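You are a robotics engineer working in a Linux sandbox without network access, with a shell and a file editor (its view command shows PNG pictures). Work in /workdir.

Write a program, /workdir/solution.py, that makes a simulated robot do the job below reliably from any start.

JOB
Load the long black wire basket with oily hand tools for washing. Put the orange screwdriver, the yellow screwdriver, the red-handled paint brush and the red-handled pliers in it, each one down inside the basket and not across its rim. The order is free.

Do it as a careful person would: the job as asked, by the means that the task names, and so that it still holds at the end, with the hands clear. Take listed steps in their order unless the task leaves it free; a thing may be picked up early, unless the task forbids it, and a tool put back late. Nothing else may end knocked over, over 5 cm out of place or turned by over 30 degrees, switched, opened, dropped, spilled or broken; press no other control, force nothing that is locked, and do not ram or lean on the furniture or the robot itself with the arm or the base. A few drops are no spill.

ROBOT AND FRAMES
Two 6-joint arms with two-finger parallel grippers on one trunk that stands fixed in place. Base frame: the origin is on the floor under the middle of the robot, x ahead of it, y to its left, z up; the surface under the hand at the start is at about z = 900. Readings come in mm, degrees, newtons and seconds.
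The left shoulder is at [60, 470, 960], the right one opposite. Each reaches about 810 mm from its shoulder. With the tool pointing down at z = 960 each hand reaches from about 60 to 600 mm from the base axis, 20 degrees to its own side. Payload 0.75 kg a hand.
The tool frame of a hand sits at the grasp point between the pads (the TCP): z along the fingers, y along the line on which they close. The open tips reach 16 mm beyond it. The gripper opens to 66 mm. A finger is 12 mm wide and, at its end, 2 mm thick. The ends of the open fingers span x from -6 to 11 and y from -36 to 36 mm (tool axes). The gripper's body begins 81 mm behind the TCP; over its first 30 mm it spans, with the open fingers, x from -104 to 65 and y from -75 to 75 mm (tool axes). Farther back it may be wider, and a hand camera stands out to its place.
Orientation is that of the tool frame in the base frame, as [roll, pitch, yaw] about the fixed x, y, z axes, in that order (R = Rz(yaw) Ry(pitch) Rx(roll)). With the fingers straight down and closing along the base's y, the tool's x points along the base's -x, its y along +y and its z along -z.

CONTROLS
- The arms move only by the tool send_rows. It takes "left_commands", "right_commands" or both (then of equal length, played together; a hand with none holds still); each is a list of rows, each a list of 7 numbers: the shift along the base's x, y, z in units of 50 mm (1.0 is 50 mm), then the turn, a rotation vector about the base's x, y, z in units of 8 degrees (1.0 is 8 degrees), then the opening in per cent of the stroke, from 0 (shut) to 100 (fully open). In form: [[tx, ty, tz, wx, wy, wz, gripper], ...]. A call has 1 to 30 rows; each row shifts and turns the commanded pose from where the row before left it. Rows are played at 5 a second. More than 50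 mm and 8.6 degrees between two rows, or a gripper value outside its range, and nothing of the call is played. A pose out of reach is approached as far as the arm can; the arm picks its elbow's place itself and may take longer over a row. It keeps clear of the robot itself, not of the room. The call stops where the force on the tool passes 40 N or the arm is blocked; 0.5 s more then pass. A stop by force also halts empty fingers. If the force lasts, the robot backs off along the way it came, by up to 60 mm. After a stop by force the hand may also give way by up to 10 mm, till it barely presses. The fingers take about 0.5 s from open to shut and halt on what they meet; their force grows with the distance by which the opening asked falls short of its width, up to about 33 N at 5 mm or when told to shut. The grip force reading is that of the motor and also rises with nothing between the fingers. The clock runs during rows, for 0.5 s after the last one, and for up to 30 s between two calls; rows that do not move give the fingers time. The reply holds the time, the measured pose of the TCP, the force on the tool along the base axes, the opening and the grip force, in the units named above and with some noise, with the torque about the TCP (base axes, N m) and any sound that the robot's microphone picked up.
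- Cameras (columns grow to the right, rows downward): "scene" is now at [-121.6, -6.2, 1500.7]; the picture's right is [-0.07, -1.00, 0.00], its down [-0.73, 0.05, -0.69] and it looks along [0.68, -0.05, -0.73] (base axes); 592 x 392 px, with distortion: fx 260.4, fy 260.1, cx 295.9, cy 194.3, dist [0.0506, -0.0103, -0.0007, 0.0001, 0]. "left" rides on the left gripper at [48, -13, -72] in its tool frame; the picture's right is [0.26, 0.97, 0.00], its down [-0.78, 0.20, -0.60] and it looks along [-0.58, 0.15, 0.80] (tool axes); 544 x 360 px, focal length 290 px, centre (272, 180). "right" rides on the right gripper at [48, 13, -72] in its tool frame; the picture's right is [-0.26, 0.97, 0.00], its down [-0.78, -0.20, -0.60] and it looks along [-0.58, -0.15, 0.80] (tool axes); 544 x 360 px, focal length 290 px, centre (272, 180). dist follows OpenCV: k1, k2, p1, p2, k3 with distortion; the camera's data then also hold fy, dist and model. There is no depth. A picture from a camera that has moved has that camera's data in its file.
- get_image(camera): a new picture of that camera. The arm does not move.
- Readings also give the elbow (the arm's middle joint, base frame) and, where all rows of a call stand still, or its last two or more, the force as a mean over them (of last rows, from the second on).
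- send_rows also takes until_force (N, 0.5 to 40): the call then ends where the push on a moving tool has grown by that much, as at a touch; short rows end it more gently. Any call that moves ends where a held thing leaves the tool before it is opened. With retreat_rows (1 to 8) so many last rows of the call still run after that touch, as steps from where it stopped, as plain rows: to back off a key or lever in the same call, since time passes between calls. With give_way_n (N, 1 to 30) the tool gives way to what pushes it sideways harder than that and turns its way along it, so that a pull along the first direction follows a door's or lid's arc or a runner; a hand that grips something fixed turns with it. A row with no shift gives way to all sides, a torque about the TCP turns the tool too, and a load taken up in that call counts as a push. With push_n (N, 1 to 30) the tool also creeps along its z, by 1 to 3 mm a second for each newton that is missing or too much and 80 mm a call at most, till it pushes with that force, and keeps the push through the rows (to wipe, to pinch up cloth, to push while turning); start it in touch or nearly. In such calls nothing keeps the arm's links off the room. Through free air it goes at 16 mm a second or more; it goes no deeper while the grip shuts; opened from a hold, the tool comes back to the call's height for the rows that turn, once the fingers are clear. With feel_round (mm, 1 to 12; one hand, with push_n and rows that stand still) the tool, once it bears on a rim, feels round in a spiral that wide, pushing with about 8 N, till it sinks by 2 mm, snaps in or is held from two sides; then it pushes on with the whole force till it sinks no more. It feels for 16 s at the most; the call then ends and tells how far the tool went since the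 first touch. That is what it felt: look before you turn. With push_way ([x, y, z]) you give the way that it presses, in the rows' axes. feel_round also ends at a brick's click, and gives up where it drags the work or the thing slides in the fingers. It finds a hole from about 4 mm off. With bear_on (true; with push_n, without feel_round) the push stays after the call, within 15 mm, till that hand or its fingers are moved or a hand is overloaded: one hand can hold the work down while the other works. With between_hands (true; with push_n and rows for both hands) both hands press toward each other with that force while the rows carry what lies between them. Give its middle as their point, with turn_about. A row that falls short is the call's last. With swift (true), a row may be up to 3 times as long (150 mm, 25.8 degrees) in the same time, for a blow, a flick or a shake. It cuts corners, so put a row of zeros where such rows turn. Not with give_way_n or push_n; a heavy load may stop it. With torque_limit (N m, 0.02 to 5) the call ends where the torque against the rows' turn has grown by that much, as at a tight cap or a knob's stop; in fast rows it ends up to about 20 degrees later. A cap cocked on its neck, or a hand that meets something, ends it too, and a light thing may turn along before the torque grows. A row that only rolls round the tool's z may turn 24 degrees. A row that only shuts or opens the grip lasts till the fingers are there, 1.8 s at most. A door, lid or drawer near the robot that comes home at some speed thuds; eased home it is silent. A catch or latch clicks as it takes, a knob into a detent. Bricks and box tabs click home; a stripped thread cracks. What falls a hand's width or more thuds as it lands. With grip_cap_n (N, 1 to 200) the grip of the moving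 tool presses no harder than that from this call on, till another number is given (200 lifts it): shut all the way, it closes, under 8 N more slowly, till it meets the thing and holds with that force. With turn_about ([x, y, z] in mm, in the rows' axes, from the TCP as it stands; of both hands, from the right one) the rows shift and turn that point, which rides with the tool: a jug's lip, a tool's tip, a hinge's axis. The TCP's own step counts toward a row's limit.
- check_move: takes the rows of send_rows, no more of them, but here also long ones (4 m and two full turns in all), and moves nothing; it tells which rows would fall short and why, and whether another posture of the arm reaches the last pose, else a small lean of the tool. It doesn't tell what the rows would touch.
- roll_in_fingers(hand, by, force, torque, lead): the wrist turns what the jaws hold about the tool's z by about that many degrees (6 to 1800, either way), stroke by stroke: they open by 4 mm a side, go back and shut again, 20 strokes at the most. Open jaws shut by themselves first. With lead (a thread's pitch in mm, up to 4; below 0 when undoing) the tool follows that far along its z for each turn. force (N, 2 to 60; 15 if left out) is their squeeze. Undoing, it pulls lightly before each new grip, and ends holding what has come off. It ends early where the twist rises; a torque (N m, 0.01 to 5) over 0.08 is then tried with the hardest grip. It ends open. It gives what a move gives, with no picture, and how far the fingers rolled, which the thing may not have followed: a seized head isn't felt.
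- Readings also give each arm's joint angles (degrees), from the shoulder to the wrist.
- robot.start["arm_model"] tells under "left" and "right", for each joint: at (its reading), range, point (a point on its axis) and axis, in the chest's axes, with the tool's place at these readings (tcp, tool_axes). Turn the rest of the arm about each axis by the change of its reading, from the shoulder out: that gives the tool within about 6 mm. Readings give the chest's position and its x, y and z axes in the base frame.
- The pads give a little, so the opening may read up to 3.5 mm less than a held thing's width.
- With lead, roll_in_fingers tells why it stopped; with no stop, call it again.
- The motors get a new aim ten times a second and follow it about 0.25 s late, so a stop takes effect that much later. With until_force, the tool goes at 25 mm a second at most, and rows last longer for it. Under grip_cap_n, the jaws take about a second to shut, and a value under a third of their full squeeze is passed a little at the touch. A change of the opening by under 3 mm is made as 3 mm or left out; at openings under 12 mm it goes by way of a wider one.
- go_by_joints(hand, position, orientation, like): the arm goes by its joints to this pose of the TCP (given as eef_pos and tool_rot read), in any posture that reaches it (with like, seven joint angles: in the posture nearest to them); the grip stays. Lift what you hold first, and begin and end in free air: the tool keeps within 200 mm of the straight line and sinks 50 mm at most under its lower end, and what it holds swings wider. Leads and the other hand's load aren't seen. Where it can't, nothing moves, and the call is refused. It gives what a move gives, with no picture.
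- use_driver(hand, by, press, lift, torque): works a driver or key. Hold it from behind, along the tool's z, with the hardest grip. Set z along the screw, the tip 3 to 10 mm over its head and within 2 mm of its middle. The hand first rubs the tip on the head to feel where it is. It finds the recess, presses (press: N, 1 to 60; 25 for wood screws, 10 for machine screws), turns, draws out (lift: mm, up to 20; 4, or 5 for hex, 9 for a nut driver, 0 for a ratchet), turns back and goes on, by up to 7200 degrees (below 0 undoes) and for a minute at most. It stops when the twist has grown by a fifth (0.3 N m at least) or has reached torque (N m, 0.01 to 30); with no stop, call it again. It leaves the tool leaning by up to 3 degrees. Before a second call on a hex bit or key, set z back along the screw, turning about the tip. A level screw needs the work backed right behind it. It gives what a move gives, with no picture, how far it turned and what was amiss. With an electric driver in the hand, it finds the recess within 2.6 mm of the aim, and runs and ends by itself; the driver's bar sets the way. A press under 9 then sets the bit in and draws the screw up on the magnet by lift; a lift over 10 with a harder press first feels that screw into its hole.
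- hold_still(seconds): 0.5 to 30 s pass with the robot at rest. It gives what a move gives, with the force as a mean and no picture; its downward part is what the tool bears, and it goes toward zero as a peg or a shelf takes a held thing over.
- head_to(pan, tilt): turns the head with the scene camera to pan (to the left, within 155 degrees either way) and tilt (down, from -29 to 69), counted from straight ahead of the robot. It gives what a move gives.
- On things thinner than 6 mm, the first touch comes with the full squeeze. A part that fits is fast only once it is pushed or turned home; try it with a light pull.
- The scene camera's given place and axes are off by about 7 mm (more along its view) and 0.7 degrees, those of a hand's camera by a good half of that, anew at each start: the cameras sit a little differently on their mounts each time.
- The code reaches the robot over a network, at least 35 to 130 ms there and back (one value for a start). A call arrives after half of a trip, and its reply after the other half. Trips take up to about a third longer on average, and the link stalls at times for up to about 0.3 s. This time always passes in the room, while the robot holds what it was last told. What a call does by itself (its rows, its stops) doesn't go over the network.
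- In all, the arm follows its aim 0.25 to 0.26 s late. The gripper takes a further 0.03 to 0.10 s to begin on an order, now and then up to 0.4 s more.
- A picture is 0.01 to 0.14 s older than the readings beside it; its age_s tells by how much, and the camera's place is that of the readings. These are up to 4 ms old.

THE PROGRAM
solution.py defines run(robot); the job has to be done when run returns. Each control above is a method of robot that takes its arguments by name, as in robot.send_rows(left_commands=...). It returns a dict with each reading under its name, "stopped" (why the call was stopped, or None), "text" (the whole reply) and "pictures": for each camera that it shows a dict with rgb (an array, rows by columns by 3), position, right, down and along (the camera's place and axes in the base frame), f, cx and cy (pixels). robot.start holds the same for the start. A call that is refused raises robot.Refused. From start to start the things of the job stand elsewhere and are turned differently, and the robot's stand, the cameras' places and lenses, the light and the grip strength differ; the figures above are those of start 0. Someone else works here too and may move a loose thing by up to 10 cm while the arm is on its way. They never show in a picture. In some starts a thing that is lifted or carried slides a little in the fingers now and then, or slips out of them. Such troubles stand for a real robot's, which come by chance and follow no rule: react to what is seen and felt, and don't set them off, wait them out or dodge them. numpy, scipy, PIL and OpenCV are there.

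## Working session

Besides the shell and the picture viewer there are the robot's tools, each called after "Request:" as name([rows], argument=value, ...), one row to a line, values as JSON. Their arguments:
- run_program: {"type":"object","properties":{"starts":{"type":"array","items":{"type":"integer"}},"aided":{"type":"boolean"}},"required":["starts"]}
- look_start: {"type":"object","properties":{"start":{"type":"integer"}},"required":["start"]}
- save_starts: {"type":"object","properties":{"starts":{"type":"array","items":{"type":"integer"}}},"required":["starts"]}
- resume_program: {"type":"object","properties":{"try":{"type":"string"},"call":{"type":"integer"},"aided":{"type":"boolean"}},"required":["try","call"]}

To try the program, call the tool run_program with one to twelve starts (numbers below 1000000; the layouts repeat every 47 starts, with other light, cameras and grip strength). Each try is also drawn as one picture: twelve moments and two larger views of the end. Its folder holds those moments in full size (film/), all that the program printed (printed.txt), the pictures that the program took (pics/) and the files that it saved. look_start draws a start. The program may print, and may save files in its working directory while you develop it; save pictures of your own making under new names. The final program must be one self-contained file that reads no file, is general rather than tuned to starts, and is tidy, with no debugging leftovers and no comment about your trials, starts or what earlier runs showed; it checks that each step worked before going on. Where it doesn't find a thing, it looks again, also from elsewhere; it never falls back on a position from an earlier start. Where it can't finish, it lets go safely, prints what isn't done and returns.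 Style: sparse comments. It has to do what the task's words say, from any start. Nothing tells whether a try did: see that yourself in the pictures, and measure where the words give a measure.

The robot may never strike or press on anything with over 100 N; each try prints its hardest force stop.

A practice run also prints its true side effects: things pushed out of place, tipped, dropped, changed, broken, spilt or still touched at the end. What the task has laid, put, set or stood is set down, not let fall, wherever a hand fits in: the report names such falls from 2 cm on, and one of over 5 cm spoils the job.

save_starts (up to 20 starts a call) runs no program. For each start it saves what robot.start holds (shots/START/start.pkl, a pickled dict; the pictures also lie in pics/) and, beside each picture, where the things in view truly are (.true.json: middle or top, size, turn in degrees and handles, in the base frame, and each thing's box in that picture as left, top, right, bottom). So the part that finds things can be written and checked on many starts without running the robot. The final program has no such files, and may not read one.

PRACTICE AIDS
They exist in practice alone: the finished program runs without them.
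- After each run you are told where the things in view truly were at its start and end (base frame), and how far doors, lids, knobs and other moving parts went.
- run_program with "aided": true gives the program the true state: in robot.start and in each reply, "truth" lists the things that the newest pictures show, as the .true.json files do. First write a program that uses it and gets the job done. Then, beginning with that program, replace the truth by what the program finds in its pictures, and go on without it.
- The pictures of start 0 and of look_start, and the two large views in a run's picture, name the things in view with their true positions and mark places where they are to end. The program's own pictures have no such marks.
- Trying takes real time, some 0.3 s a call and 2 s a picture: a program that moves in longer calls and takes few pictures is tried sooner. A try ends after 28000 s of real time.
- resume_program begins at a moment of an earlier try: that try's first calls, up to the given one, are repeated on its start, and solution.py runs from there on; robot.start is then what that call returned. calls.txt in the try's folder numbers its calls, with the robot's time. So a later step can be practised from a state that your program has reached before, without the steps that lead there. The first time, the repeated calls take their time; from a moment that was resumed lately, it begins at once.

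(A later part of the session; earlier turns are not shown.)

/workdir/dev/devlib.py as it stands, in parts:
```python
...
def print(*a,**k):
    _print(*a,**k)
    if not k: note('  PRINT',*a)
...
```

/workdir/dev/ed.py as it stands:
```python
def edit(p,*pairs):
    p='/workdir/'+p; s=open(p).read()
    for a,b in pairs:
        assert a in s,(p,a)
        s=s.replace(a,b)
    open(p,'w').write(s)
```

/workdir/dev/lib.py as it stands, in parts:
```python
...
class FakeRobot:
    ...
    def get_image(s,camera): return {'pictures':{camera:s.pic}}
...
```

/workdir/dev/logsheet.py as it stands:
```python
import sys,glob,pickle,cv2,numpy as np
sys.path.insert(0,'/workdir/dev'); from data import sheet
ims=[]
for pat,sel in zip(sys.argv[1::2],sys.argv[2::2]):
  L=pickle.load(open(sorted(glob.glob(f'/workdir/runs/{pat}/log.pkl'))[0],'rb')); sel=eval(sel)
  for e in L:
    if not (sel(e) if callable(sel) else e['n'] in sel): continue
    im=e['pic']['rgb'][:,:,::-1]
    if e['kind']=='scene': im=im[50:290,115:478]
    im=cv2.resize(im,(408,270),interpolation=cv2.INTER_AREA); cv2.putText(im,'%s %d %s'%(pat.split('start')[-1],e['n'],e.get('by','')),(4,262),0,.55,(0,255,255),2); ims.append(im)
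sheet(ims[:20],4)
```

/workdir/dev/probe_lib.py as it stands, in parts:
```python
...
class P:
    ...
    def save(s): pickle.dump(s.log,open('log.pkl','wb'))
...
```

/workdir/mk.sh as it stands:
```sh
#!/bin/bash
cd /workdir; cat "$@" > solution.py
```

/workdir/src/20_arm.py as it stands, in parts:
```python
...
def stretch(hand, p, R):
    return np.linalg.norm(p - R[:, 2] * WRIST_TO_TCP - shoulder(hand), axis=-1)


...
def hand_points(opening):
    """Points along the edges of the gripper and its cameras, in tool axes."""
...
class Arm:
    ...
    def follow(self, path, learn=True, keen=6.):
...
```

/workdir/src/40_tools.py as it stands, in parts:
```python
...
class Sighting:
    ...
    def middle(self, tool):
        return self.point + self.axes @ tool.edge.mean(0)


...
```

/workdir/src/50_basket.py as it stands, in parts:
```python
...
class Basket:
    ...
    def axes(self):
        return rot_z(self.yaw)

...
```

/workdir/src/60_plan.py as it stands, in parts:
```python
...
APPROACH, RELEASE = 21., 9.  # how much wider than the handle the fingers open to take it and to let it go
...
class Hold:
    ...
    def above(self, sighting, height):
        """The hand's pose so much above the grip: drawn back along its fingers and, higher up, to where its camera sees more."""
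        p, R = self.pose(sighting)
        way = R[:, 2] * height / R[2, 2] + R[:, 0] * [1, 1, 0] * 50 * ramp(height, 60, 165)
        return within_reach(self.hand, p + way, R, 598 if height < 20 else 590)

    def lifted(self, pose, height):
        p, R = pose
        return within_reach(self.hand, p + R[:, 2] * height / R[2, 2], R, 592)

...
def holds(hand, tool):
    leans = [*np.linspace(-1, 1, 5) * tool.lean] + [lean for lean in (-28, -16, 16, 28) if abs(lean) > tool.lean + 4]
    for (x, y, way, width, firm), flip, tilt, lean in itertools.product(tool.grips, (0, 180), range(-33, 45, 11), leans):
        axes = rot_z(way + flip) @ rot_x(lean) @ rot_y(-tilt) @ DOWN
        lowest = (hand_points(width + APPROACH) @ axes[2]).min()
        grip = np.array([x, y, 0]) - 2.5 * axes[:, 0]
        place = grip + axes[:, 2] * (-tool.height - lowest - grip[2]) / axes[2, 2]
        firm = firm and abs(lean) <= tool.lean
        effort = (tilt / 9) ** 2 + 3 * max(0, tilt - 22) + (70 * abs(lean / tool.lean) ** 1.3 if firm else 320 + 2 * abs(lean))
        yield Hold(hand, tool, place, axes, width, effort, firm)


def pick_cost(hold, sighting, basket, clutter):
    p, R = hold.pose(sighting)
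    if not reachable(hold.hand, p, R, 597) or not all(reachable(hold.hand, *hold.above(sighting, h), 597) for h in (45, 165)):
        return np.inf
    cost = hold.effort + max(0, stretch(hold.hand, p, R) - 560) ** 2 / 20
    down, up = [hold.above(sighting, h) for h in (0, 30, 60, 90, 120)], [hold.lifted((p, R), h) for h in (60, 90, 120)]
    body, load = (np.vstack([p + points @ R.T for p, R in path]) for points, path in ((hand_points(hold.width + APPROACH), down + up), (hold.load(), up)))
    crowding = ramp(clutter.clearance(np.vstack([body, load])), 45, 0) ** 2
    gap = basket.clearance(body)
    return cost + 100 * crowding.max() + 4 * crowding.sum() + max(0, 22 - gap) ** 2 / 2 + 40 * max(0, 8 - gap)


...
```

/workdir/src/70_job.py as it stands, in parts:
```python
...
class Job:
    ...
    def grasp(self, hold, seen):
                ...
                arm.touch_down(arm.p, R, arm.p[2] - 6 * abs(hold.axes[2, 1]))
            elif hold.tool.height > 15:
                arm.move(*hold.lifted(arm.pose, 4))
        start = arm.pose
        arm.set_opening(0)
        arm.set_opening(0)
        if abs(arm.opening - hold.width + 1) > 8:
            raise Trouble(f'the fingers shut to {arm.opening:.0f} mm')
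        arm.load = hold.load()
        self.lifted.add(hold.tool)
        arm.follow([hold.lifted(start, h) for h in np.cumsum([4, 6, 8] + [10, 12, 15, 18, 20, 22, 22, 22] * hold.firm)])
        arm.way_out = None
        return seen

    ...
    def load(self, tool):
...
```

Request:
run_program(starts=[59,72,75,53], aided=true)

```text
start 59: the program crashed; ended at 60 s after 43 calls; force stops 0; side effects: none; picture: runs/018_start59/film.png
truly, at the start (base frame, mm): orange screwdriver middle [292.0, 17.0, 920.0], turned -60.0 degrees; yellow screwdriver middle [351.0, -386.0, 913.0], turned 85.0 degrees; paint brush middle [325.0, 400.0, 908.0], turned 120.0 degrees; ring pliers middle [762.0, -379.0, 906.0], turned 73.0 degrees; shift solenoid middle [472.0, -610.0, 1011.0], turned -158.0 degrees; hex key middle [404.0, -384.0, 902.0], turned -175.0 degrees; shift solenoid middle [486.0, -642.0, 1011.0], turned -158.0 degrees; shift solenoid middle [496.0, -670.0, 1011.0], turned -158.0 degrees; valve body middle [454.0, -725.0, 1010.0], turned -158.0 degrees; shift solenoid middle [506.0, -701.0, 1011.0], turned -158.0 degrees; clutch drum middle [421.0, -709.0, 940.0], turned -90.0 degrees; shift solenoid middle [518.0, -732.0, 1011.0], turned -158.0 degrees; funnel middle [580.0, 290.0, 962.0], turned -90.0 degrees
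truly, at the end (base frame, mm): orange screwdriver middle [292.0, 16.0, 920.0], turned -60.0 degrees; paint brush middle [325.0, 400.0, 908.0], turned 120.0 degrees; ring pliers middle [762.0, -379.0, 906.0], turned 73.0 degrees; mesh basket middle [445.0, -30.0, 972.0], turned -90.0 degrees; steel parts dish middle [590.0, 20.0, 921.0], turned -90.0 degrees; servo cover middle [580.0, 150.0, 906.0], turned -90.0 degrees; funnel middle [580.0, 290.0, 962.0], turned -90.0 degrees
Traceback (most recent call last):
  File "solution.py", line 1299, in run
    try: _run(SPY)
         ~~~~^^^^^
  File "solution.py", line 1224, in run
    job.load(tool)
    ~~~~~~~~^^^^^^
  File "solution.py", line 1202, in load
    self.carry(tool, lead, failed)
    ~~~~~~~~~~^^^^^^^^^^^^^^^^^^^^
  File "solution.py", line 1177, in carry
    seen = self.grasp(hold, seen)
  File "solution.py", line 1268, in g
    r=f(*a,**k); note('%3d %4.0fs'%(SPY.n,SPY.t),name,fmt(r) if r is not None else '-',extra(*a) if extra else ''); return r
  File "solution.py", line 1082, in grasp
    arm.follow([hold.lifted(start, h) for h in np.cumsum([4, 6, 8] + [10, 12, 15, 18, 20, 22, 22, 22] * hold.firm)])
                                                                     ~~~~~~~~~~~~~~~~~~~~~~~~~~~~~~~~~^~~~~~~~~~~
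TypeError: can't multiply sequence by non-int of type 'numpy.bool'

start 72: the program crashed; ended at 113 s after 87 calls; force stops 0; side effects: none; picture: runs/018_start72/film.png
truly, at the start (base frame, mm): orange screwdriver middle [360.0, -49.0, 920.0], turned -90.0 degrees; mesh basket top [453.0, 33.0, 905.0], turned -88.0 degrees; yellow screwdriver middle [377.0, -323.0, 913.0], turned 160.0 degrees; paint brush middle [326.0, 262.0, 908.0], turned -90.0 degrees; ring pliers middle [546.0, -530.0, 906.0], turned -58.0 degrees; hex key middle [454.0, -434.0, 902.0], turned -175.0 degrees; shift solenoid middle [522.0, -660.0, 1011.0], turned -158.0 degrees; shift solenoid middle [536.0, -692.0, 1011.0], turned -158.0 degrees; pliers handle middle [560.0, -578.0, 906.0], turned to -0.0 degrees (shut 0.0, open 24.0); shift solenoid middle [546.0, -720.0, 1011.0], turned -158.0 degrees; clutch drum middle [471.0, -759.0, 940.0], turned -90.0 degrees; valve body middle [504.0, -775.0, 1010.0], turned -158.0 degrees; shift solenoid middle [556.0, -751.0, 1011.0], turned -158.0 degrees; shift solenoid middle [568.0, -782.0, 1011.0], turned -158.0 degrees
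truly, at the end (base frame, mm): orange screwdriver middle [366.0, -50.0, 920.0], turned -90.0 degrees; yellow screwdriver middle [377.0, -323.0, 913.0], turned 160.0 degrees; paint brush middle [326.0, 262.0, 908.0], turned -90.0 degrees; ring pliers middle [546.0, -530.0, 906.0], turned -58.0 degrees; mesh basket middle [453.0, 33.0, 972.0], turned -88.0 degrees; steel parts dish middle [640.0, -30.0, 921.0], turned -90.0 degrees; servo cover middle [630.0, 100.0, 906.0], turned -90.0 degrees; funnel middle [630.0, 240.0, 962.0], turned -90.0 degrees; shift solenoid middle [522.0, -660.0, 1011.0], turned -158.0 degrees; shift solenoid middle [536.0, -692.0, 1011.0], turned -158.0 degrees; clutch drum middle [471.0, -759.0, 940.0], turned -90.0 degrees; valve body middle [504.0, -775.0, 1010.0], turned -158.0 degrees; shift solenoid middle [546.0, -720.0, 1011.0], turned -158.0 degrees; shift solenoid middle [556.0, -751.0, 1011.0], turned -158.0 degrees
truly, parts that move: pliers handle turns from 0 (shut) to 24 (open) degrees: -0 at the start, -0 to -0 on the way, -0 at the end; pump hub bush slides from 0 (shut) to 15 (open) mm: 0 at the start, 0 to 0 on the way, 0 at the end
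orange screwdriver: the fingers shut to 37 mm
Traceback (most recent call last):
  File "solution.py", line 1299, in run
    try: _run(SPY)
         ~~~~^^^^^
  File "solution.py", line 1224, in run
    job.load(tool)
    ~~~~~~~~^^^^^^
  File "solution.py", line 1202, in load
    self.carry(tool, lead, failed)
    ~~~~~~~~~~^^^^^^^^^^^^^^^^^^^^
  File "solution.py", line 1177, in carry
    seen = self.grasp(hold, seen)
  File "solution.py", line 1268, in g
    r=f(*a,**k); note('%3d %4.0fs'%(SPY.n,SPY.t),name,fmt(r) if r is not None else '-',extra(*a) if extra else ''); return r
  File "solution.py", line 1082, in grasp
    arm.follow([hold.lifted(start, h) for h in np.cumsum([4, 6, 8] + [10, 12, 15, 18, 20, 22, 22, 22] * hold.firm)])
                                                                     ~~~~~~~~~~~~~~~~~~~~~~~~~~~~~~~~~^~~~~~~~~~~
TypeError: can't multiply sequence by non-int of type 'numpy.bool'

start 75: the program crashed; ended at 79 s after 50 calls; force stops 0; side effects: none; picture: runs/018_start75/film.png
truly, at the start (base frame, mm): orange screwdriver middle [313.0, -72.0, 920.0], turned -81.0 degrees; yellow screwdriver middle [329.0, -372.0, 913.0], turned -111.0 degrees; paint brush middle [405.0, 234.0, 908.0], turned 53.0 degrees; ring pliers middle [628.0, -518.0, 906.0], turned -171.0 degrees; hex key middle [454.0, -484.0, 902.0], turned -175.0 degrees; shift solenoid middle [522.0, -710.0, 1011.0], turned -158.0 degrees; pliers handle middle [578.0, -512.0, 906.0], turned to -0.0 degrees (shut 0.0, open 24.0); shift solenoid middle [536.0, -742.0, 1011.0], turned -158.0 degrees; mesh basket middle [463.0, -176.0, 972.0], turned -92.0 degrees; clutch drum middle [471.0, -809.0, 940.0], turned -90.0 degrees; valve body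 middle [504.0, -825.0, 1010.0], turned -158.0 degrees
truly, at the end (base frame, mm): orange screwdriver middle [314.0, -71.0, 920.0], turned -81.0 degrees; yellow screwdriver middle [329.0, -372.0, 913.0], turned -111.0 degrees; paint brush middle [405.0, 234.0, 908.0], turned 53.0 degrees; ring pliers middle [628.0, -518.0, 906.0], turned -171.0 degrees; mesh basket middle [463.0, -176.0, 972.0], turned -92.0 degrees; servo cover middle [630.0, 50.0, 906.0], turned -90.0 degrees; steel parts dish middle [640.0, -80.0, 921.0], turned -90.0 degrees; funnel middle [630.0, 190.0, 962.0], turned -90.0 degrees
truly, parts that move: pliers handle turns from 0 (shut) to 24 (open) degrees: -0 at the start, -0 to -0 on the way, -0 at the end
orange screwdriver: it was not seen from above
Traceback (most recent call last):
  File "solution.py", line 1299, in run
    try: _run(SPY)
         ~~~~^^^^^
  File "solution.py", line 1224, in run
    job.load(tool)
    ~~~~~~~~^^^^^^
  File "solution.py", line 1202, in load
    self.carry(tool, lead, failed)
    ~~~~~~~~~~^^^^^^^^^^^^^^^^^^^^
  File "solution.py", line 1177, in carry
    seen = self.grasp(hold, seen)
  File "solution.py", line 1268, in g
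    r=f(*a,**k); note('%3d %4.0fs'%(SPY.n,SPY.t),name,fmt(r) if r is not None else '-',extra(*a) if extra else ''); return r
  File "solution.py", line 1082, in grasp
    arm.follow([hold.lifted(start, h) for h in np.cumsum([4, 6, 8] + [10, 12, 15, 18, 20, 22, 22, 22] * hold.firm)])
                                                                     ~~~~~~~~~~~~~~~~~~~~~~~~~~~~~~~~~^~~~~~~~~~~
TypeError: can't multiply sequence by non-int of type 'numpy.bool'

start 53: the program crashed; ended at 54 s after 38 calls; force stops 0; side effects: none; picture: runs/018_start53/film.png
truly, at the start (base frame, mm): orange screwdriver middle [319.0, -34.0, 920.0], turned 99.0 degrees; yellow screwdriver middle [414.0, -249.0, 913.0], turned 93.0 degrees; paint brush middle [477.0, 294.0, 908.0], turned 97.0 degrees; ring pliers middle [605.0, -465.0, 906.0], turned -3.0 degrees; hex key middle [454.0, -434.0, 902.0], turned -175.0 degrees; mesh basket middle [495.0, -80.0, 972.0], turned -90.0 degrees
truly, at the end (base frame, mm): orange screwdriver middle [319.0, -35.0, 920.0], turned 99.0 degrees; yellow screwdriver middle [414.0, -249.0, 913.0], turned 93.0 degrees; paint brush middle [477.0, 294.0, 908.0], turned 97.0 degrees; ring pliers middle [605.0, -465.0, 906.0], turned -3.0 degrees; mesh basket middle [495.0, -80.0, 972.0], turned -90.0 degrees; steel parts dish middle [640.0, -30.0, 921.0], turned -90.0 degrees; servo cover middle [630.0, 100.0, 906.0], turned -90.0 degrees; hex key middle [454.0, -434.0, 902.0], turned -175.0 degrees; funnel middle [630.0, 240.0, 962.0], turned -90.0 degrees; test key middle [769.0, 0.0, 935.0], slid to -0.0 (shut 0.0, open 2.0)
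truly, parts that move: pliers handle turns from 0 (shut) to 24 (open) degrees: -0 at the start, -0 to -0 on the way, -0 at the end; test key slides from 0 (shut) to 2 (open) mm: -0 at the start, -0 to -0 on the way, -0 at the end
Traceback (most recent call last):
  File "solution.py", line 1299, in run
    try: _run(SPY)
         ~~~~^^^^^
  File "solution.py", line 1224, in run
    job.load(tool)
    ~~~~~~~~^^^^^^
  File "solution.py", line 1202, in load
    self.carry(tool, lead, failed)
    ~~~~~~~~~~^^^^^^^^^^^^^^^^^^^^
  File "solution.py", line 1177, in carry
    seen = self.grasp(hold, seen)
  File "solution.py", line 1268, in g
    r=f(*a,**k); note('%3d %4.0fs'%(SPY.n,SPY.t),name,fmt(r) if r is not None else '-',extra(*a) if extra else ''); return r
  File "solution.py", line 1082, in grasp
    arm.follow([hold.lifted(start, h) for h in np.cumsum([4, 6, 8] + [10, 12, 15, 18, 20, 22, 22, 22] * hold.firm)])
                                                                     ~~~~~~~~~~~~~~~~~~~~~~~~~~~~~~~~~^~~~~~~~~~~
TypeError: can't multiply sequence by non-int of type 'numpy.bool'
```

```bash
cd /workdir && python3 - <<'E'
import sys,re; sys.path.insert(0,'/workdir/dev'); from ed import edit
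edit('src/70_job.py',("""        arm.follow([hold.lifted(start, h) for h in np.cumsum([4, 6, 8] + [10, 12, 15, 18, 20, 22, 22, 22] * hold.firm)])
""","""        arm.follow([hold.lifted(start, h) for h in (4, 10, 18, 28, 40, 55, 73, 93, 115, 137, 159) if hold.firm or h < 20])
"""))
E
cut -c1-200 runs/018_start72/notes.txt runs/018_start75/notes.txt; python3 dev/logsheet.py 018_start72 'lambda e:e["kind"]=="hand"' 018_start75 'lambda e:True'
```

```text
  3 BASKET B([454.  39.] 3.5 0.71) [453.0, 33.0, 905.0]
  6   13s fit_to_basket [-8.8  7.4 -0.8 -2.2  0.   4.9] [206.3 152.2 113.7 105.7  52.4 114.2  49.6   0. ] 
  6   13s inspect  offset [-8.8  7.4  0. ] contents [0, 0, 0, 0]
  8   21s locate S([371. -21. 917.] -91 seen 1.00 m 0.54 f 0.51 st 0 sc 0.91) orange screwdriver T([360.0, -49.0, 920.0] yaw -90 tilt 3 z [896.0, 944.0])
  8   21s plan_pick H(left ora t-0 l30 -) S([371. -21. 917.] -91 seen 1.00 m 0.54 f 0.51 st 0 sc 0.91)
 13   33s sight S([364.  -9. 917.] -96 seen 0.70 m 0.79 f 0.56 st 0 sc 1.27) 
 19   38s sight S([364. -11. 919.] -96 seen 0.61 m 0.80 f 0.51 st 1 sc 1.19) 
 21   40s sight S([363. -11. 921.] -95 seen 0.57 m 0.83 f 0.48 st 1 sc 1.17) 
 23   41s sight S([362. -10. 922.] -94 seen 0.57 m 0.81 f 0.46 st 3 sc 1.11) 
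 35   50s touch_down - p[357. -12. 930.] op 48.6 F[-2.  0.  9.] exp 933
 36   50s sight S([360.  -7. 925.] -93 seen 0.56 m 0.71 f 0.42 st 6 sc 0.97) 
 42   55s touch_down - p[362. -13. 927.] op 37.2 F[-7. 15.  1.] exp 926
  PRINT orange screwdriver: the fingers shut to 37 mm
 50   72s locate S([373. -21. 917.] -91 seen 1.00 m 0.56 f 0.51 st 0 sc 0.93) orange screwdriver T([361.0, -49.0, 920.0] yaw -91 tilt 3 z [896.0, 944.0])
 50   72s plan_pick H(left ora t-0 l-30 +) S([373. -21. 917.] -91 seen 1.00 m 0.56 f 0.51 st 0 sc 0.93)
 55   85s sight S([369.  -8. 918.] -95 seen 1.00 m 0.76 f 0.78 st 0 sc 1.35) 
 61   91s sight S([368. -10. 919.] -95 seen 1.00 m 0.80 f 0.84 st 0 sc 1.39) 
 65   94s sight S([363. -16. 921.] -95 seen 0.90 m 0.81 f 0.82 st 2 sc 1.34) 
 67   95s sight S([365. -14. 921.] -95 seen 0.99 m 0.72 f 0.69 st 1 sc 1.16) 
 77  104s touch_down - p[361. -10. 929.] op 48.6 F[-3.  4.  5.] exp 931
 78  104s sight S([363. -11. 920.] -95 seen 0.97 m 0.58 f 0.59 st 1 sc 0.95) 
 83  108s touch_down - p[364. -12. 926.] op 36.9 F[-2.  0.  7.] exp 926
  3 BASKET B([ 470. -174.] -2.5 0.72) None
  6   13s fit_to_basket [ 6.1 -5.9 -3.2  1.3  0.9 -0.9] [198.5 178.4 135.9 175.5  73.8  49.6  74.8  45.1] 
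  6   13s inspect  offset [ 6.1 -5.9  0. ] contents [0, 0, 0, 0]
  8   20s locate S([303. -36. 917.] -83 seen 1.00 m 0.65 f 0.50 st 0 sc 1.01) orange screwdriver T([313.0, -72.0, 920.0] yaw -81 tilt 3 z [896.0, 944.0])
  8   20s plan_pick H(right ora t11 l0 -) S([303. -36. 917.] -83 seen 1.00 m 0.65 f 0.50 st 0 sc 1.01)
 13   33s sight - 
  PRINT orange screwdriver: it was not seen from above
 16   41s locate S([302. -36. 917.] -83 seen 1.00 m 0.65 f 0.50 st 0 sc 1.01) orange screwdriver T([313.0, -72.0, 920.0] yaw -81 tilt 3 z [896.0, 944.0])
 16   41s plan_pick H(right ora t-11 l0 +) S([302. -36. 917.] -83 seen 1.00 m 0.65 f 0.50 st 0 sc 1.01)
 21   53s sight S([309. -35. 916.] -80 seen 1.00 m 0.87 f 0.76 st 0 sc 1.64) 
 25   57s sight S([309. -34. 913.] -80 seen 1.00 m 0.90 f 0.79 st 1 sc 1.49) 
 30   61s sight S([308. -35. 913.] -80 seen 1.00 m 0.94 f 0.86 st 1 sc 1.55) 
 32   62s sight S([307. -35. 913.] -80 seen 1.00 m 0.90 f 0.82 st 1 sc 1.48) 
 44   72s touch_down - p[307. -31. 912.] op 48.8 F[ -9. -15.  -1.] exp 913
 45   72s sight S([307. -33. 914.] -80 seen 0.90 m 0.88 f 0.81 st 1 sc 1.43) 
```

View /workdir/pics/z.png

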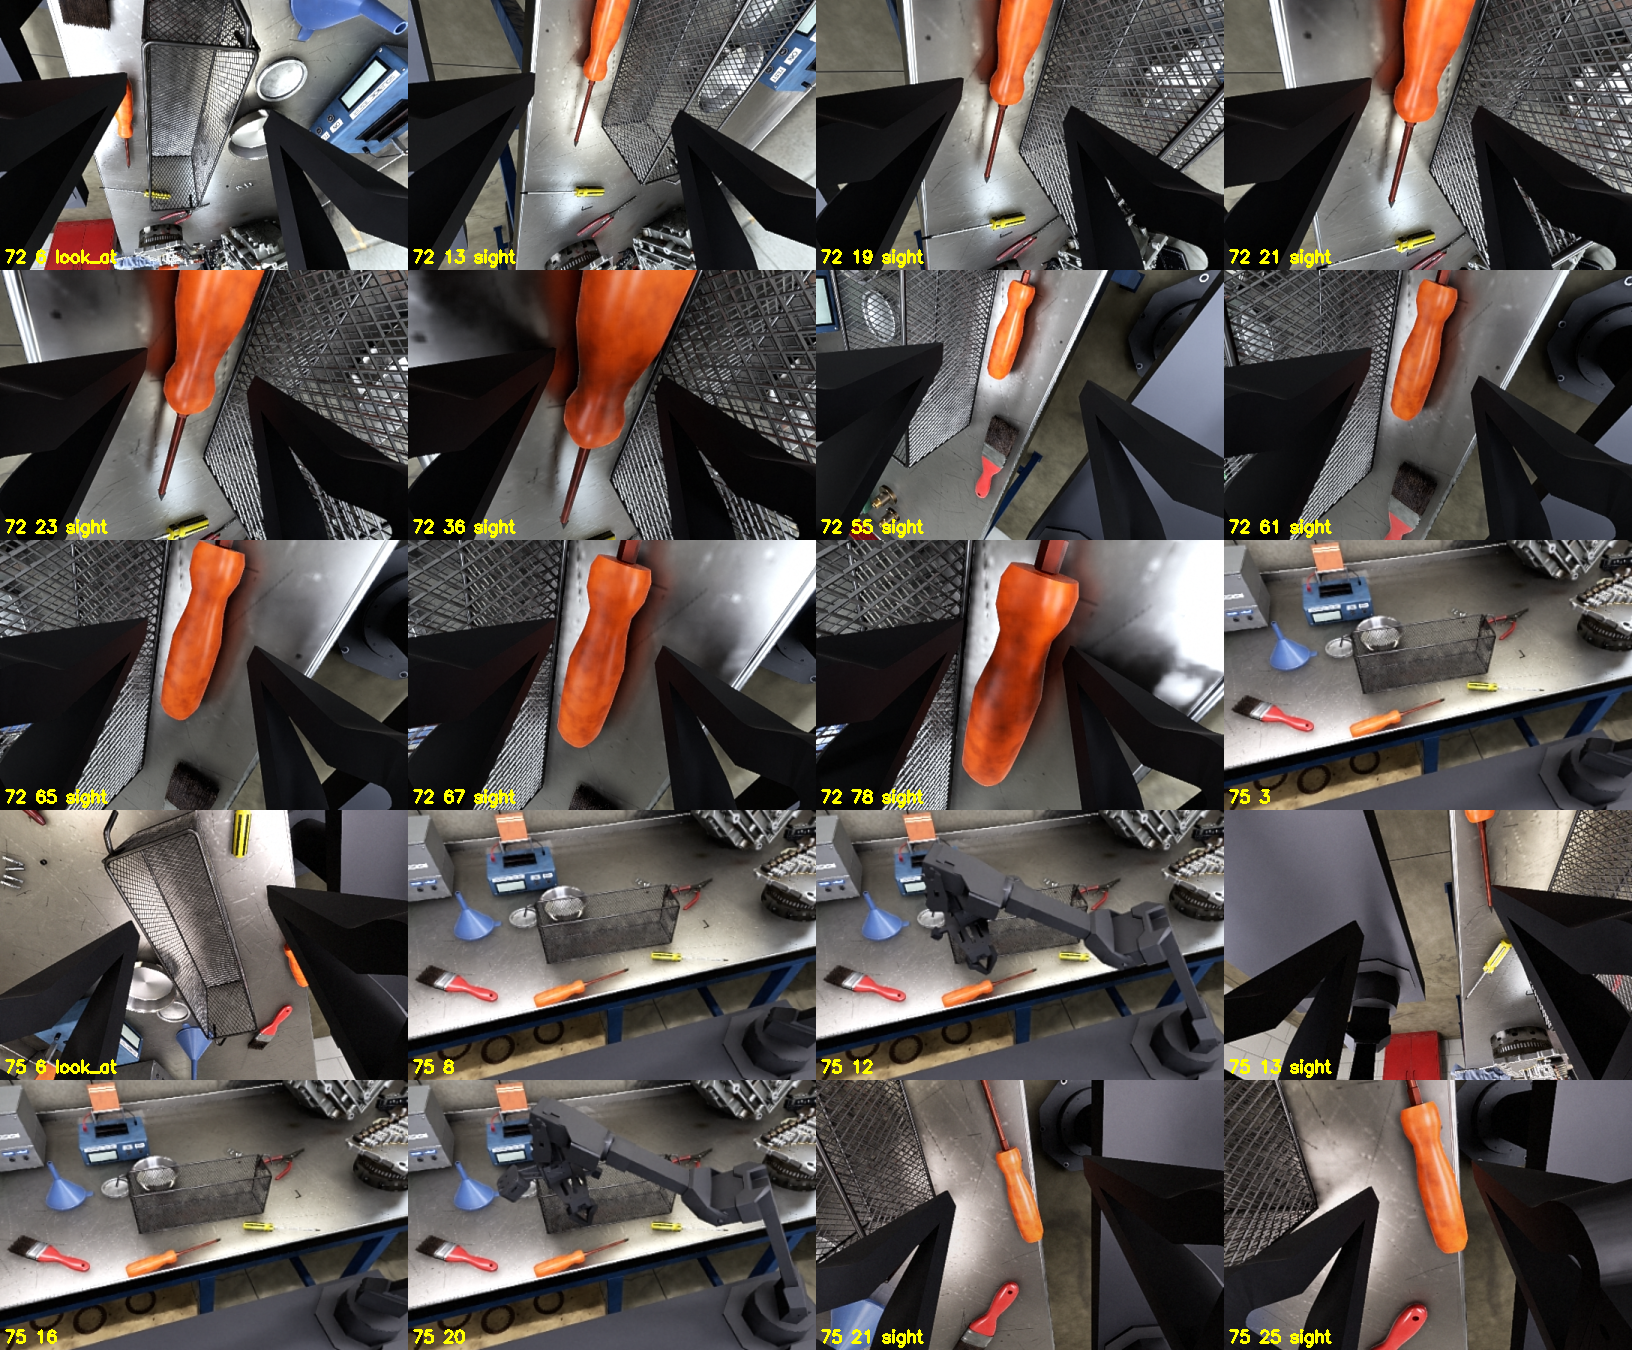

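```bash
cd /workdir && sed -n 34,50p runs/018_start72/calls.txt | cut -c1-330; ls runs/018_start72 runs/018_start72/film
```

```text
34 49.5 s send_rows
35 50.4 s send_rows
36 50.4 s get_image
37 51.6 s send_rows
38 52.4 s send_rows
39 53.1 s send_rows
40 53.9 s send_rows
41 54.6 s send_rows
42 55.4 s send_rows
43 56.5 s send_rows
44 57.5 s send_rows
45 58.6 s send_rows
46 59.8 s send_rows
47 63.1 s send_rows
48 69.7 s send_rows
49 72.5 s send_rows
50 72.5 s get_image
runs/018_start72:
calls.txt
film
film.png
log.pkl
notes.txt
pics
printed.txt
solution.py

runs/018_start72/film:
00_0s.png
01_5s.png
02_21s.png
03_30s.png
04_38s.png
05_49s.png
06_54s.png
07_70s.png
08_82s.png
09_91s.png
10_102s.png
11_113s.png
```

```bash
cd /workdir && cat > dev/e_close.py <<'E'

def run(robot):
    import PIL.Image
    def show(r): print({k:r[k] for k in ('t','left_eef_pos','left_opening','left_grip_force','left_ft_force','stopped')})
    show(robot.start)
    for i in range(3):
        r=robot.send_rows(left_commands=[[0,0,0,0,0,0,0]]*2); show(r)
    print(r['text'])
    PIL.Image.fromarray(robot.get_image(camera='left')['pictures']['left']['rgb']).save('a.png')
    r=robot.send_rows(left_commands=[[-.05,0,.1,0,0,0,0]]*3); show(r)
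    PIL.Image.fromarray(robot.get_image(camera='left')['pictures']['left']['rgb']).save('b.png')
    r=robot.send_rows(left_commands=[[-.1,0,.3,0,0,0,0]]*6); show(r)
    PIL.Image.fromarray(robot.get_image(camera='left')['pictures']['left']['rgb']).save('c.png')
E
./mk.sh dev/e_close.py
```

```text
(no output)
```

Request:
resume_program(try="018_start72", call=42, aided=true)

```text
start 72: the program ran to its end; ended at 62 s after 8 calls; force stops 0; side effects: orange driver is still touched; picture: runs/019_start72/film.png
truly, at the start (base frame, mm): orange screwdriver middle [360.0, -49.0, 920.0], turned -90.0 degrees; mesh basket top [453.0, 33.0, 905.0], turned -88.0 degrees; yellow screwdriver middle [377.0, -323.0, 913.0], turned 160.0 degrees; paint brush middle [326.0, 262.0, 908.0], turned -90.0 degrees; ring pliers middle [546.0, -530.0, 906.0], turned -58.0 degrees; hex key middle [454.0, -434.0, 902.0], turned -175.0 degrees; shift solenoid middle [522.0, -660.0, 1011.0], turned -158.0 degrees; shift solenoid middle [536.0, -692.0, 1011.0], turned -158.0 degrees; pliers handle middle [560.0, -578.0, 906.0], turned to -0.0 degrees (shut 0.0, open 24.0); shift solenoid middle [546.0, -720.0, 1011.0], turned -158.0 degrees; clutch drum middle [471.0, -759.0, 940.0], turned -90.0 degrees; valve body middle [504.0, -775.0, 1010.0], turned -158.0 degrees; shift solenoid middle [556.0, -751.0, 1011.0], turned -158.0 degrees; shift solenoid middle [568.0, -782.0, 1011.0], turned -158.0 degrees
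truly, at the end (base frame, mm): orange screwdriver middle [328.0, -51.0, 992.0], turned -90.0 degrees; yellow screwdriver middle [377.0, -323.0, 913.0], turned 160.0 degrees; paint brush middle [326.0, 262.0, 908.0], turned -90.0 degrees; ring pliers middle [546.0, -530.0, 906.0], turned -58.0 degrees; mesh basket middle [453.0, 33.0, 972.0], turned -88.0 degrees; steel parts dish middle [640.0, -30.0, 921.0], turned -90.0 degrees; servo cover middle [630.0, 100.0, 906.0], turned -90.0 degrees; shift solenoid middle [522.0, -660.0, 1011.0], turned -158.0 degrees; shift solenoid middle [536.0, -692.0, 1011.0], turned -158.0 degrees; clutch drum middle [471.0, -759.0, 940.0], turned -90.0 degrees; funnel middle [630.0, 240.0, 962.0], turned -90.0 degrees; valve body middle [504.0, -775.0, 1010.0], turned -158.0 degrees; hex key middle [454.0, -434.0, 902.0], turned -175.0 degrees; shift solenoid middle [546.0, -720.0, 1011.0], turned -158.0 degrees; shift solenoid middle [556.0, -751.0, 1011.0], turned -158.0 degrees
truly, parts that move: pliers handle turns from 0 (shut) to 24 (open) degrees: -0 at the start, -0 to -0 on the way, -0 at the end
{'t': 55.4, 'left_eef_pos': [361.7, -13.2, 926.9], 'left_opening': 37.2, 'left_grip_force': 1.7, 'left_ft_force': [-5.8, 14.9, 1.0], 'stopped': None}
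{'t': 56.5, 'left_eef_pos': [361.9, -13.3, 926.8], 'left_opening': 36.9, 'left_grip_force': 21.2, 'left_ft_force': [0.8, -6.5, 8.0], 'stopped': None}
{'t': 57.5, 'left_eef_pos': [362.0, -13.4, 926.8], 'left_opening': 36.9, 'left_grip_force': 21.2, 'left_ft_force': [1.7, -5.6, 7.6], 'stopped': None}
{'t': 58.4, 'left_eef_pos': [362.1, -13.4, 926.8], 'left_opening': 36.9, 'left_grip_force': 20.9, 'left_ft_force': [1.6, -4.5, 8.0], 'stopped': None}
t: 58.4
left_eef_pos: [362.1, -13.4, 926.8]
left_tool_rot: [149.6, 0.5, 85.4]
left_ft_force: [1.6, -4.5, 8.0]
left_mean force: [0.89, -5.02, 7.54]
left_wrist_torque: [0.29, 0.28, 0.18]
left_opening: 36.9
left_grip_force: 20.9
left_joint angles: [67.0, 35.7, 0.0, 67.8, -29.7, 64.3, -17.3]
left_elbow: [147.1, 264.1, 1169.1]
right_eef_pos: [193.8, -596.7, 1185.0]
right_tool_rot: [-179.9, 1.1, 139.9]
right_ft_force: [1.8, -0.8, 0.4]
right_mean force: [1.1, -1.02, 0.61]
right_wrist_torque: [-0.03, 0.0, 0.03]
right_opening: 66.1
right_grip_force: 0.1
right_joint angles: [-43.4, -28.1, 0.0, 92.0, -0.1, 115.1, -3.4]
right_elbow: [-4.1, -408.8, 1252.9]
left joints allow a turn about the tool's z of: [150.0, -190.0]
chest position: [-0.1, 0.1, 960.2]
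chest axes: [[1.0, 0.0, 0.0001], [0.0, 1.0, 0.0], [-0.0001, 0.0, 1.0]]
head pan, tilt: [-6.2, 46.6]
{'t': 59.7, 'left_eef_pos': [358.5, -10.1, 926.8], 'left_opening': 36.9, 'left_grip_force': 20.9, 'left_ft_force': [-1.6, 6.0, -5.0], 'stopped': None}
{'t': 61.6, 'left_eef_pos': [327.6, -13.5, 1000.7], 'left_opening': 36.9, 'left_grip_force': 20.7, 'left_ft_force': [0.5, 0.2, -9.5], 'stopped': None}
```

```bash
cd /workdir && python3 - <<'E'
import sys,re; sys.path.insert(0,'/workdir/dev'); from ed import edit
edit('src/60_plan.py',
("        lowest = (hand_points(width + APPROACH) @ axes[2]).min()\n","        width *= 1 + .4 * abs(axes[2, 1])\n        lowest = (hand_points(width + APPROACH) @ axes[2]).min()\n"),
("    cost = hold.effort + max(0, stretch(hold.hand, p, R) - 560) ** 2 / 20\n",
 "    out_of_view = (sighting.middle(hold.tool) - hold.above(sighting, 165)[0]) @ R[:, 0]\n    cost = hold.effort + max(0, stretch(hold.hand, p, R) - 560) ** 2 / 20 + 2 * np.clip(out_of_view, 0, 50)\n"))
edit('src/70_job.py',
("        arm.load = hold.load()\n        self.lifted.add","        arm.load, hold.width = hold.load(), max(hold.width, arm.opening + 1)\n        self.lifted.add"))
E
./mk.sh src/*.py dev/devlib.py; python3 dev/t_plan.py '(28,12,2,25,31)' | cut -c1-120
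```

```text
28 ora r t-11 l  0 + pc  1 s551 | c144 z1016 com1013 low 933 pit 30 rol  0 m27 s565 3.3s
28 pai l t-33 l  0 + pc 13 s455 | c239 z1061 com1043 low 985 pit 20 rol 60 m32 s586 2.7s
28 yel r t-33 l  0 - pc 27 s273 | c139 z1007 com1004 low 952 pit-40 rol  0 m33 s567 0.5s
28 pli r t 22 l  0 - pc  6 s489 | c144 z1053 com1009 low 942 pit 40 rol-60 m16 s552 0.7s
12 ora r t 11 l  0 + pc  1 s560 | c171 z1026 com1028 low 958 pit-40 rol-10 m20 s563 2.4s
12 pai l t -0 l  0 + pc  0 s339 | c167 z1056 com1027 low 949 pit 40 rol-30 m23 s557 2.6s
12 yel r t-11 l  0 - pc  1 s341 | c168 z1036 com1031 low 944 pit 40 rol 10 m20 s560 2.4s
12 pli r t 44 l -4 + pc179 s595 | c231 z1051 com1076 low 968 pit-40 rol 60 m16 s561 0.4s
 2 ora l t-11 l-15 - pc 50 s481 | c175 z1043 com1039 low 937 pit 40 rol 10 m27 s569 2.2s
 2 pai l t-33 l  0 + pc 14 s265 | c129 z1026 com 999 low 938 pit 30 rol 20 m20 s564 0.5s
 2 yel r t 11 l  0 - pc  1 s341 | c218 z1041 com1038 low 994 pit-30 rol-20 m20 s573 2.4s
 2 pli r t-11 l  0 - pc  2 s563 | c220 z1075 com1060 low 964 pit-30 rol-60 m16 s568 0.9s
25 ora l t -0 l 30 - pc 86 s546 | c163 z1040 com1030 low 927 pit 40 rol-40 m20 s576 1.2s
25 pai l t-33 l  0 + pc 13 s298 | c128 z1026 com 999 low 938 pit 30 rol 20 m20 s560 2.8s
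25 yel r t-11 l  0 + pc  1 s437 | c185 z1019 com1016 low 993 pit-10 rol-20 m20 s559 2.7s
25 pli r t-33 l  0 - pc 88 s553 | c228 z1077 com1068 low 960 pit-40 rol-60 m16 s572 0.8s
31 ora r t-11 l 15 - pc 32 s535 | c183 z1050 com1046 low 943 pit 40 rol -0 m20 s564 2.4s
31 pai l t-33 l  0 + pc 46 s292 | c193 z1050 com1031 low 976 pit 20 rol 50 m20 s563 1.8s
31 yel r t-33 l  0 + pc 13 s298 | c151 z1013 com1006 low 960 pit 20 rol-20 m20 s567 2.7s
31 pli r t-22 l  0 - pc  6 s533 | c213 z1074 com1059 low 963 pit-30 rol-60 m16 s545 0.9s
```

Request:
run_program(starts=[59,72,75,53], aided=true)

```text
start 59: the program ran to its end; ended at 729 s after 536 calls; force stops 1, the hardest at 42 N; side effects: none; picture: runs/020_start59/film.png
truly, at the start (base frame, mm): orange screwdriver middle [292.0, 17.0, 920.0], turned -60.0 degrees; yellow screwdriver middle [351.0, -386.0, 913.0], turned 85.0 degrees; paint brush middle [325.0, 400.0, 908.0], turned 120.0 degrees; ring pliers middle [762.0, -379.0, 906.0], turned 73.0 degrees; shift solenoid middle [472.0, -610.0, 1011.0], turned -158.0 degrees; hex key middle [404.0, -384.0, 902.0], turned -175.0 degrees; shift solenoid middle [486.0, -642.0, 1011.0], turned -158.0 degrees; shift solenoid middle [496.0, -670.0, 1011.0], turned -158.0 degrees; valve body middle [454.0, -725.0, 1010.0], turned -158.0 degrees; shift solenoid middle [506.0, -701.0, 1011.0], turned -158.0 degrees; clutch drum middle [421.0, -709.0, 940.0], turned -90.0 degrees; shift solenoid middle [518.0, -732.0, 1011.0], turned -158.0 degrees; funnel middle [580.0, 290.0, 962.0], turned -90.0 degrees
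truly, at the end (base frame, mm): orange screwdriver middle [459.0, -4.0, 917.0], turned 96.0 degrees; yellow screwdriver middle [424.0, -93.0, 908.0], turned 81.0 degrees; paint brush middle [465.0, 36.0, 930.0], turned 98.0 degrees; ring pliers middle [441.0, -85.0, 939.0], turned 157.0 degrees; shift solenoid middle [472.0, -610.0, 1011.0], turned -158.0 degrees; shift solenoid middle [486.0, -642.0, 1011.0], turned -158.0 degrees; valve body middle [454.0, -725.0, 1010.0], turned -158.0 degrees; clutch drum middle [421.0, -709.0, 940.0], turned -90.0 degrees; shift solenoid middle [496.0, -670.0, 1011.0], turned -158.0 degrees; shift solenoid middle [506.0, -701.0, 1011.0], turned -158.0 degrees; shift solenoid middle [518.0, -732.0, 1011.0], turned -158.0 degrees; hex key middle [404.0, -384.0, 902.0], turned -175.0 degrees; shift solenoid middle [536.0, -788.0, 1011.0], turned -158.0 degrees
truly, parts that move: pliers handle turns from 0 (shut) to 24 (open) degrees: -0 at the start, -0 to 24 on the way, 3.2 at the end; test key slides from 0 (shut) to 2 (open) mm: -0 at the start, -0 to -0 on the way, -0 at the end; pump hub bush slides from 0 (shut) to 15 (open) mm: 0 at the start, 0 to 0 on the way, 0 at the end; tester on key slides from 0 (shut) to 2 (open) mm: -0 at the start, -0 to -0 on the way, -0 at the end
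yellow screwdriver: it is no longer under the hand
yellow screwdriver: stopped in row 1 (right hand): the force on the tool passed its limit at 42 N (the readings are from after the stop); the commanded pose is now the measured one
pliers: the bench was not felt
pliers: it is not in the fingers as it was taken
pliers: stopped in row 11 (right hand): the held thing left the tool; the commanded pose is now the measured one
pliers: stopped in row 6 (right hand): the held thing left the tool; the commanded pose is now the measured one
All four tools are in the basket.

start 72: the program ran to its end; ended at 584 s after 442 calls; force stops 0; side effects: none; picture: runs/020_start72/film.png
truly, at the start (base frame, mm): orange screwdriver middle [360.0, -49.0, 920.0], turned -90.0 degrees; mesh basket top [453.0, 33.0, 905.0], turned -88.0 degrees; yellow screwdriver middle [377.0, -323.0, 913.0], turned 160.0 degrees; paint brush middle [326.0, 262.0, 908.0], turned -90.0 degrees; ring pliers middle [546.0, -530.0, 906.0], turned -58.0 degrees; hex key middle [454.0, -434.0, 902.0], turned -175.0 degrees; shift solenoid middle [522.0, -660.0, 1011.0], turned -158.0 degrees; shift solenoid middle [536.0, -692.0, 1011.0], turned -158.0 degrees; pliers handle middle [560.0, -578.0, 906.0], turned to -0.0 degrees (shut 0.0, open 24.0); shift solenoid middle [546.0, -720.0, 1011.0], turned -158.0 degrees; clutch drum middle [471.0, -759.0, 940.0], turned -90.0 degrees; valve body middle [504.0, -775.0, 1010.0], turned -158.0 degrees; shift solenoid middle [556.0, -751.0, 1011.0], turned -158.0 degrees; shift solenoid middle [568.0, -782.0, 1011.0], turned -158.0 degrees
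truly, at the end (base frame, mm): orange screwdriver middle [465.0, 78.0, 920.0], turned 80.0 degrees; yellow screwdriver middle [424.0, 66.0, 928.0], turned 88.0 degrees; paint brush middle [458.0, 101.0, 934.0], turned 98.0 degrees; ring pliers middle [487.0, -31.0, 920.0], turned 179.0 degrees; shift solenoid middle [522.0, -660.0, 1011.0], turned -158.0 degrees; shift solenoid middle [536.0, -692.0, 1011.0], turned -158.0 degrees; clutch drum middle [471.0, -759.0, 940.0], turned -90.0 degrees; valve body middle [504.0, -775.0, 1010.0], turned -158.0 degrees; shift solenoid middle [546.0, -720.0, 1011.0], turned -158.0 degrees; shift solenoid middle [556.0, -751.0, 1011.0], turned -158.0 degrees
truly, parts that move: pliers handle turns from 0 (shut) to 24 (open) degrees: -0 at the start, -0 to 1.8 on the way, 1.8 at the end; tester on key slides from 0 (shut) to 2 (open) mm: -0 at the start, -0 to -0 on the way, -0 at the end; test key slides from 0 (shut) to 2 (open) mm: -0 at the start, -0 to -0 on the way, -0 at the end; probe arm turns from -9 (shut) to 106 (open) degrees: 106 at the start, 106 to 106 on the way, 106 at the end; bath heat key slides from 0 (shut) to 2 (open) mm: -0 at the start, -0 to -0 on the way, -0 at the end
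paint brush: stopped in row 5 (left hand): the held thing left the tool; the commanded pose is now the measured one
yellow screwdriver: stopped in row 11 (right hand): the held thing left the tool; the commanded pose is now the measured one
pliers: stopped in row 7 (right hand): the held thing left the tool; the commanded pose is now the measured one
All four tools are in the basket.

start 75: the program ran to its end; ended at 343 s after 247 calls; force stops 0; side effects: none; picture: runs/020_start75/film.png
truly, at the start (base frame, mm): orange screwdriver middle [313.0, -72.0, 920.0], turned -81.0 degrees; yellow screwdriver middle [329.0, -372.0, 913.0], turned -111.0 degrees; paint brush middle [405.0, 234.0, 908.0], turned 53.0 degrees; ring pliers middle [628.0, -518.0, 906.0], turned -171.0 degrees; hex key middle [454.0, -484.0, 902.0], turned -175.0 degrees; shift solenoid middle [522.0, -710.0, 1011.0], turned -158.0 degrees; pliers handle middle [578.0, -512.0, 906.0], turned to -0.0 degrees (shut 0.0, open 24.0); shift solenoid middle [536.0, -742.0, 1011.0], turned -158.0 degrees; mesh basket middle [463.0, -176.0, 972.0], turned -92.0 degrees; clutch drum middle [471.0, -809.0, 940.0], turned -90.0 degrees; valve body middle [504.0, -825.0, 1010.0], turned -158.0 degrees
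truly, at the end (base frame, mm): orange screwdriver middle [430.0, -178.0, 921.0], turned 93.0 degrees; mesh basket top [463.0, -176.0, 905.0], turned -92.0 degrees; yellow screwdriver middle [481.0, -189.0, 923.0], turned 91.0 degrees; paint brush middle [463.0, -108.0, 923.0], turned -94.0 degrees; ring pliers middle [490.0, -148.0, 920.0], turned -178.0 degrees; shift solenoid middle [522.0, -710.0, 1011.0], turned -158.0 degrees; hex key middle [454.0, -484.0, 902.0], turned -175.0 degrees; shift solenoid middle [536.0, -742.0, 1011.0], turned -158.0 degrees; clutch drum middle [471.0, -809.0, 940.0], turned -90.0 degrees; shift solenoid middle [546.0, -770.0, 1011.0], turned -158.0 degrees; valve body middle [504.0, -825.0, 1010.0], turned -158.0 degrees; shift solenoid middle [556.0, -801.0, 1011.0], turned -158.0 degrees
truly, parts that move: pliers handle turns from 0 (shut) to 24 (open) degrees: -0 at the start, -0 to 7.3 on the way, 2.8 at the end; test key slides from 0 (shut) to 2 (open) mm: -0 at the start, -0 to -0 on the way, -0 at the end; pump hub bush slides from 0 (shut) to 15 (open) mm: 0 at the start, 0 to 0 on the way, 0 at the end; tester on key slides from 0 (shut) to 2 (open) mm: -0 at the start, -0 to -0 on the way, -0 at the end
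All four tools are in the basket.

start 53: the program ran to its end; ended at 350 s after 270 calls; force stops 0; side effects: none; picture: runs/020_start53/film.png
truly, at the start (base frame, mm): orange screwdriver middle [319.0, -34.0, 920.0], turned 99.0 degrees; yellow screwdriver middle [414.0, -249.0, 913.0], turned 93.0 degrees; paint brush middle [477.0, 294.0, 908.0], turned 97.0 degrees; ring pliers middle [605.0, -465.0, 906.0], turned -3.0 degrees; hex key middle [454.0, -434.0, 902.0], turned -175.0 degrees; mesh basket middle [495.0, -80.0, 972.0], turned -90.0 degrees
truly, at the end (base frame, mm): orange screwdriver middle [525.0, -44.0, 920.0], turned 80.0 degrees; yellow screwdriver middle [508.0, -153.0, 938.0], turned 68.0 degrees; paint brush middle [475.0, -52.0, 912.0], turned 87.0 degrees; ring pliers middle [515.0, -125.0, 945.0], turned 172.0 degrees; shift solenoid middle [522.0, -660.0, 1011.0], turned -158.0 degrees; shift solenoid middle [536.0, -692.0, 1011.0], turned -158.0 degrees; clutch drum middle [471.0, -759.0, 940.0], turned -90.0 degrees; valve body middle [504.0, -775.0, 1010.0], turned -158.0 degrees; shift solenoid middle [546.0, -720.0, 1011.0], turned -158.0 degrees; hex key middle [454.0, -434.0, 902.0], turned -175.0 degrees; shift solenoid middle [556.0, -751.0, 1011.0], turned -158.0 degrees; shift solenoid middle [568.0, -782.0, 1011.0], turned -158.0 degrees
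truly, parts that move: pliers handle turns from 0 (shut) to 24 (open) degrees: -0 at the start, -0 to 4.3 on the way, 4.3 at the end; tester on key slides from 0 (shut) to 2 (open) mm: -0 at the start, -0 to -0 on the way, -0 at the end; test key slides from 0 (shut) to 2 (open) mm: -0 at the start, -0 to -0 on the way, -0 at the end; bath heat key slides from 0 (shut) to 2 (open) mm: -0 at the start, -0 to -0 on the way, -0 at the end; bath start key slides from 0 (shut) to 2 (open) mm: -0 at the start, -0 to -0 on the way, -0 at the end; pump hub bush slides from 0 (shut) to 15 (open) mm: 0 at the start, 0 to 0 on the way, 0 at the end
All four tools are in the basket.
```

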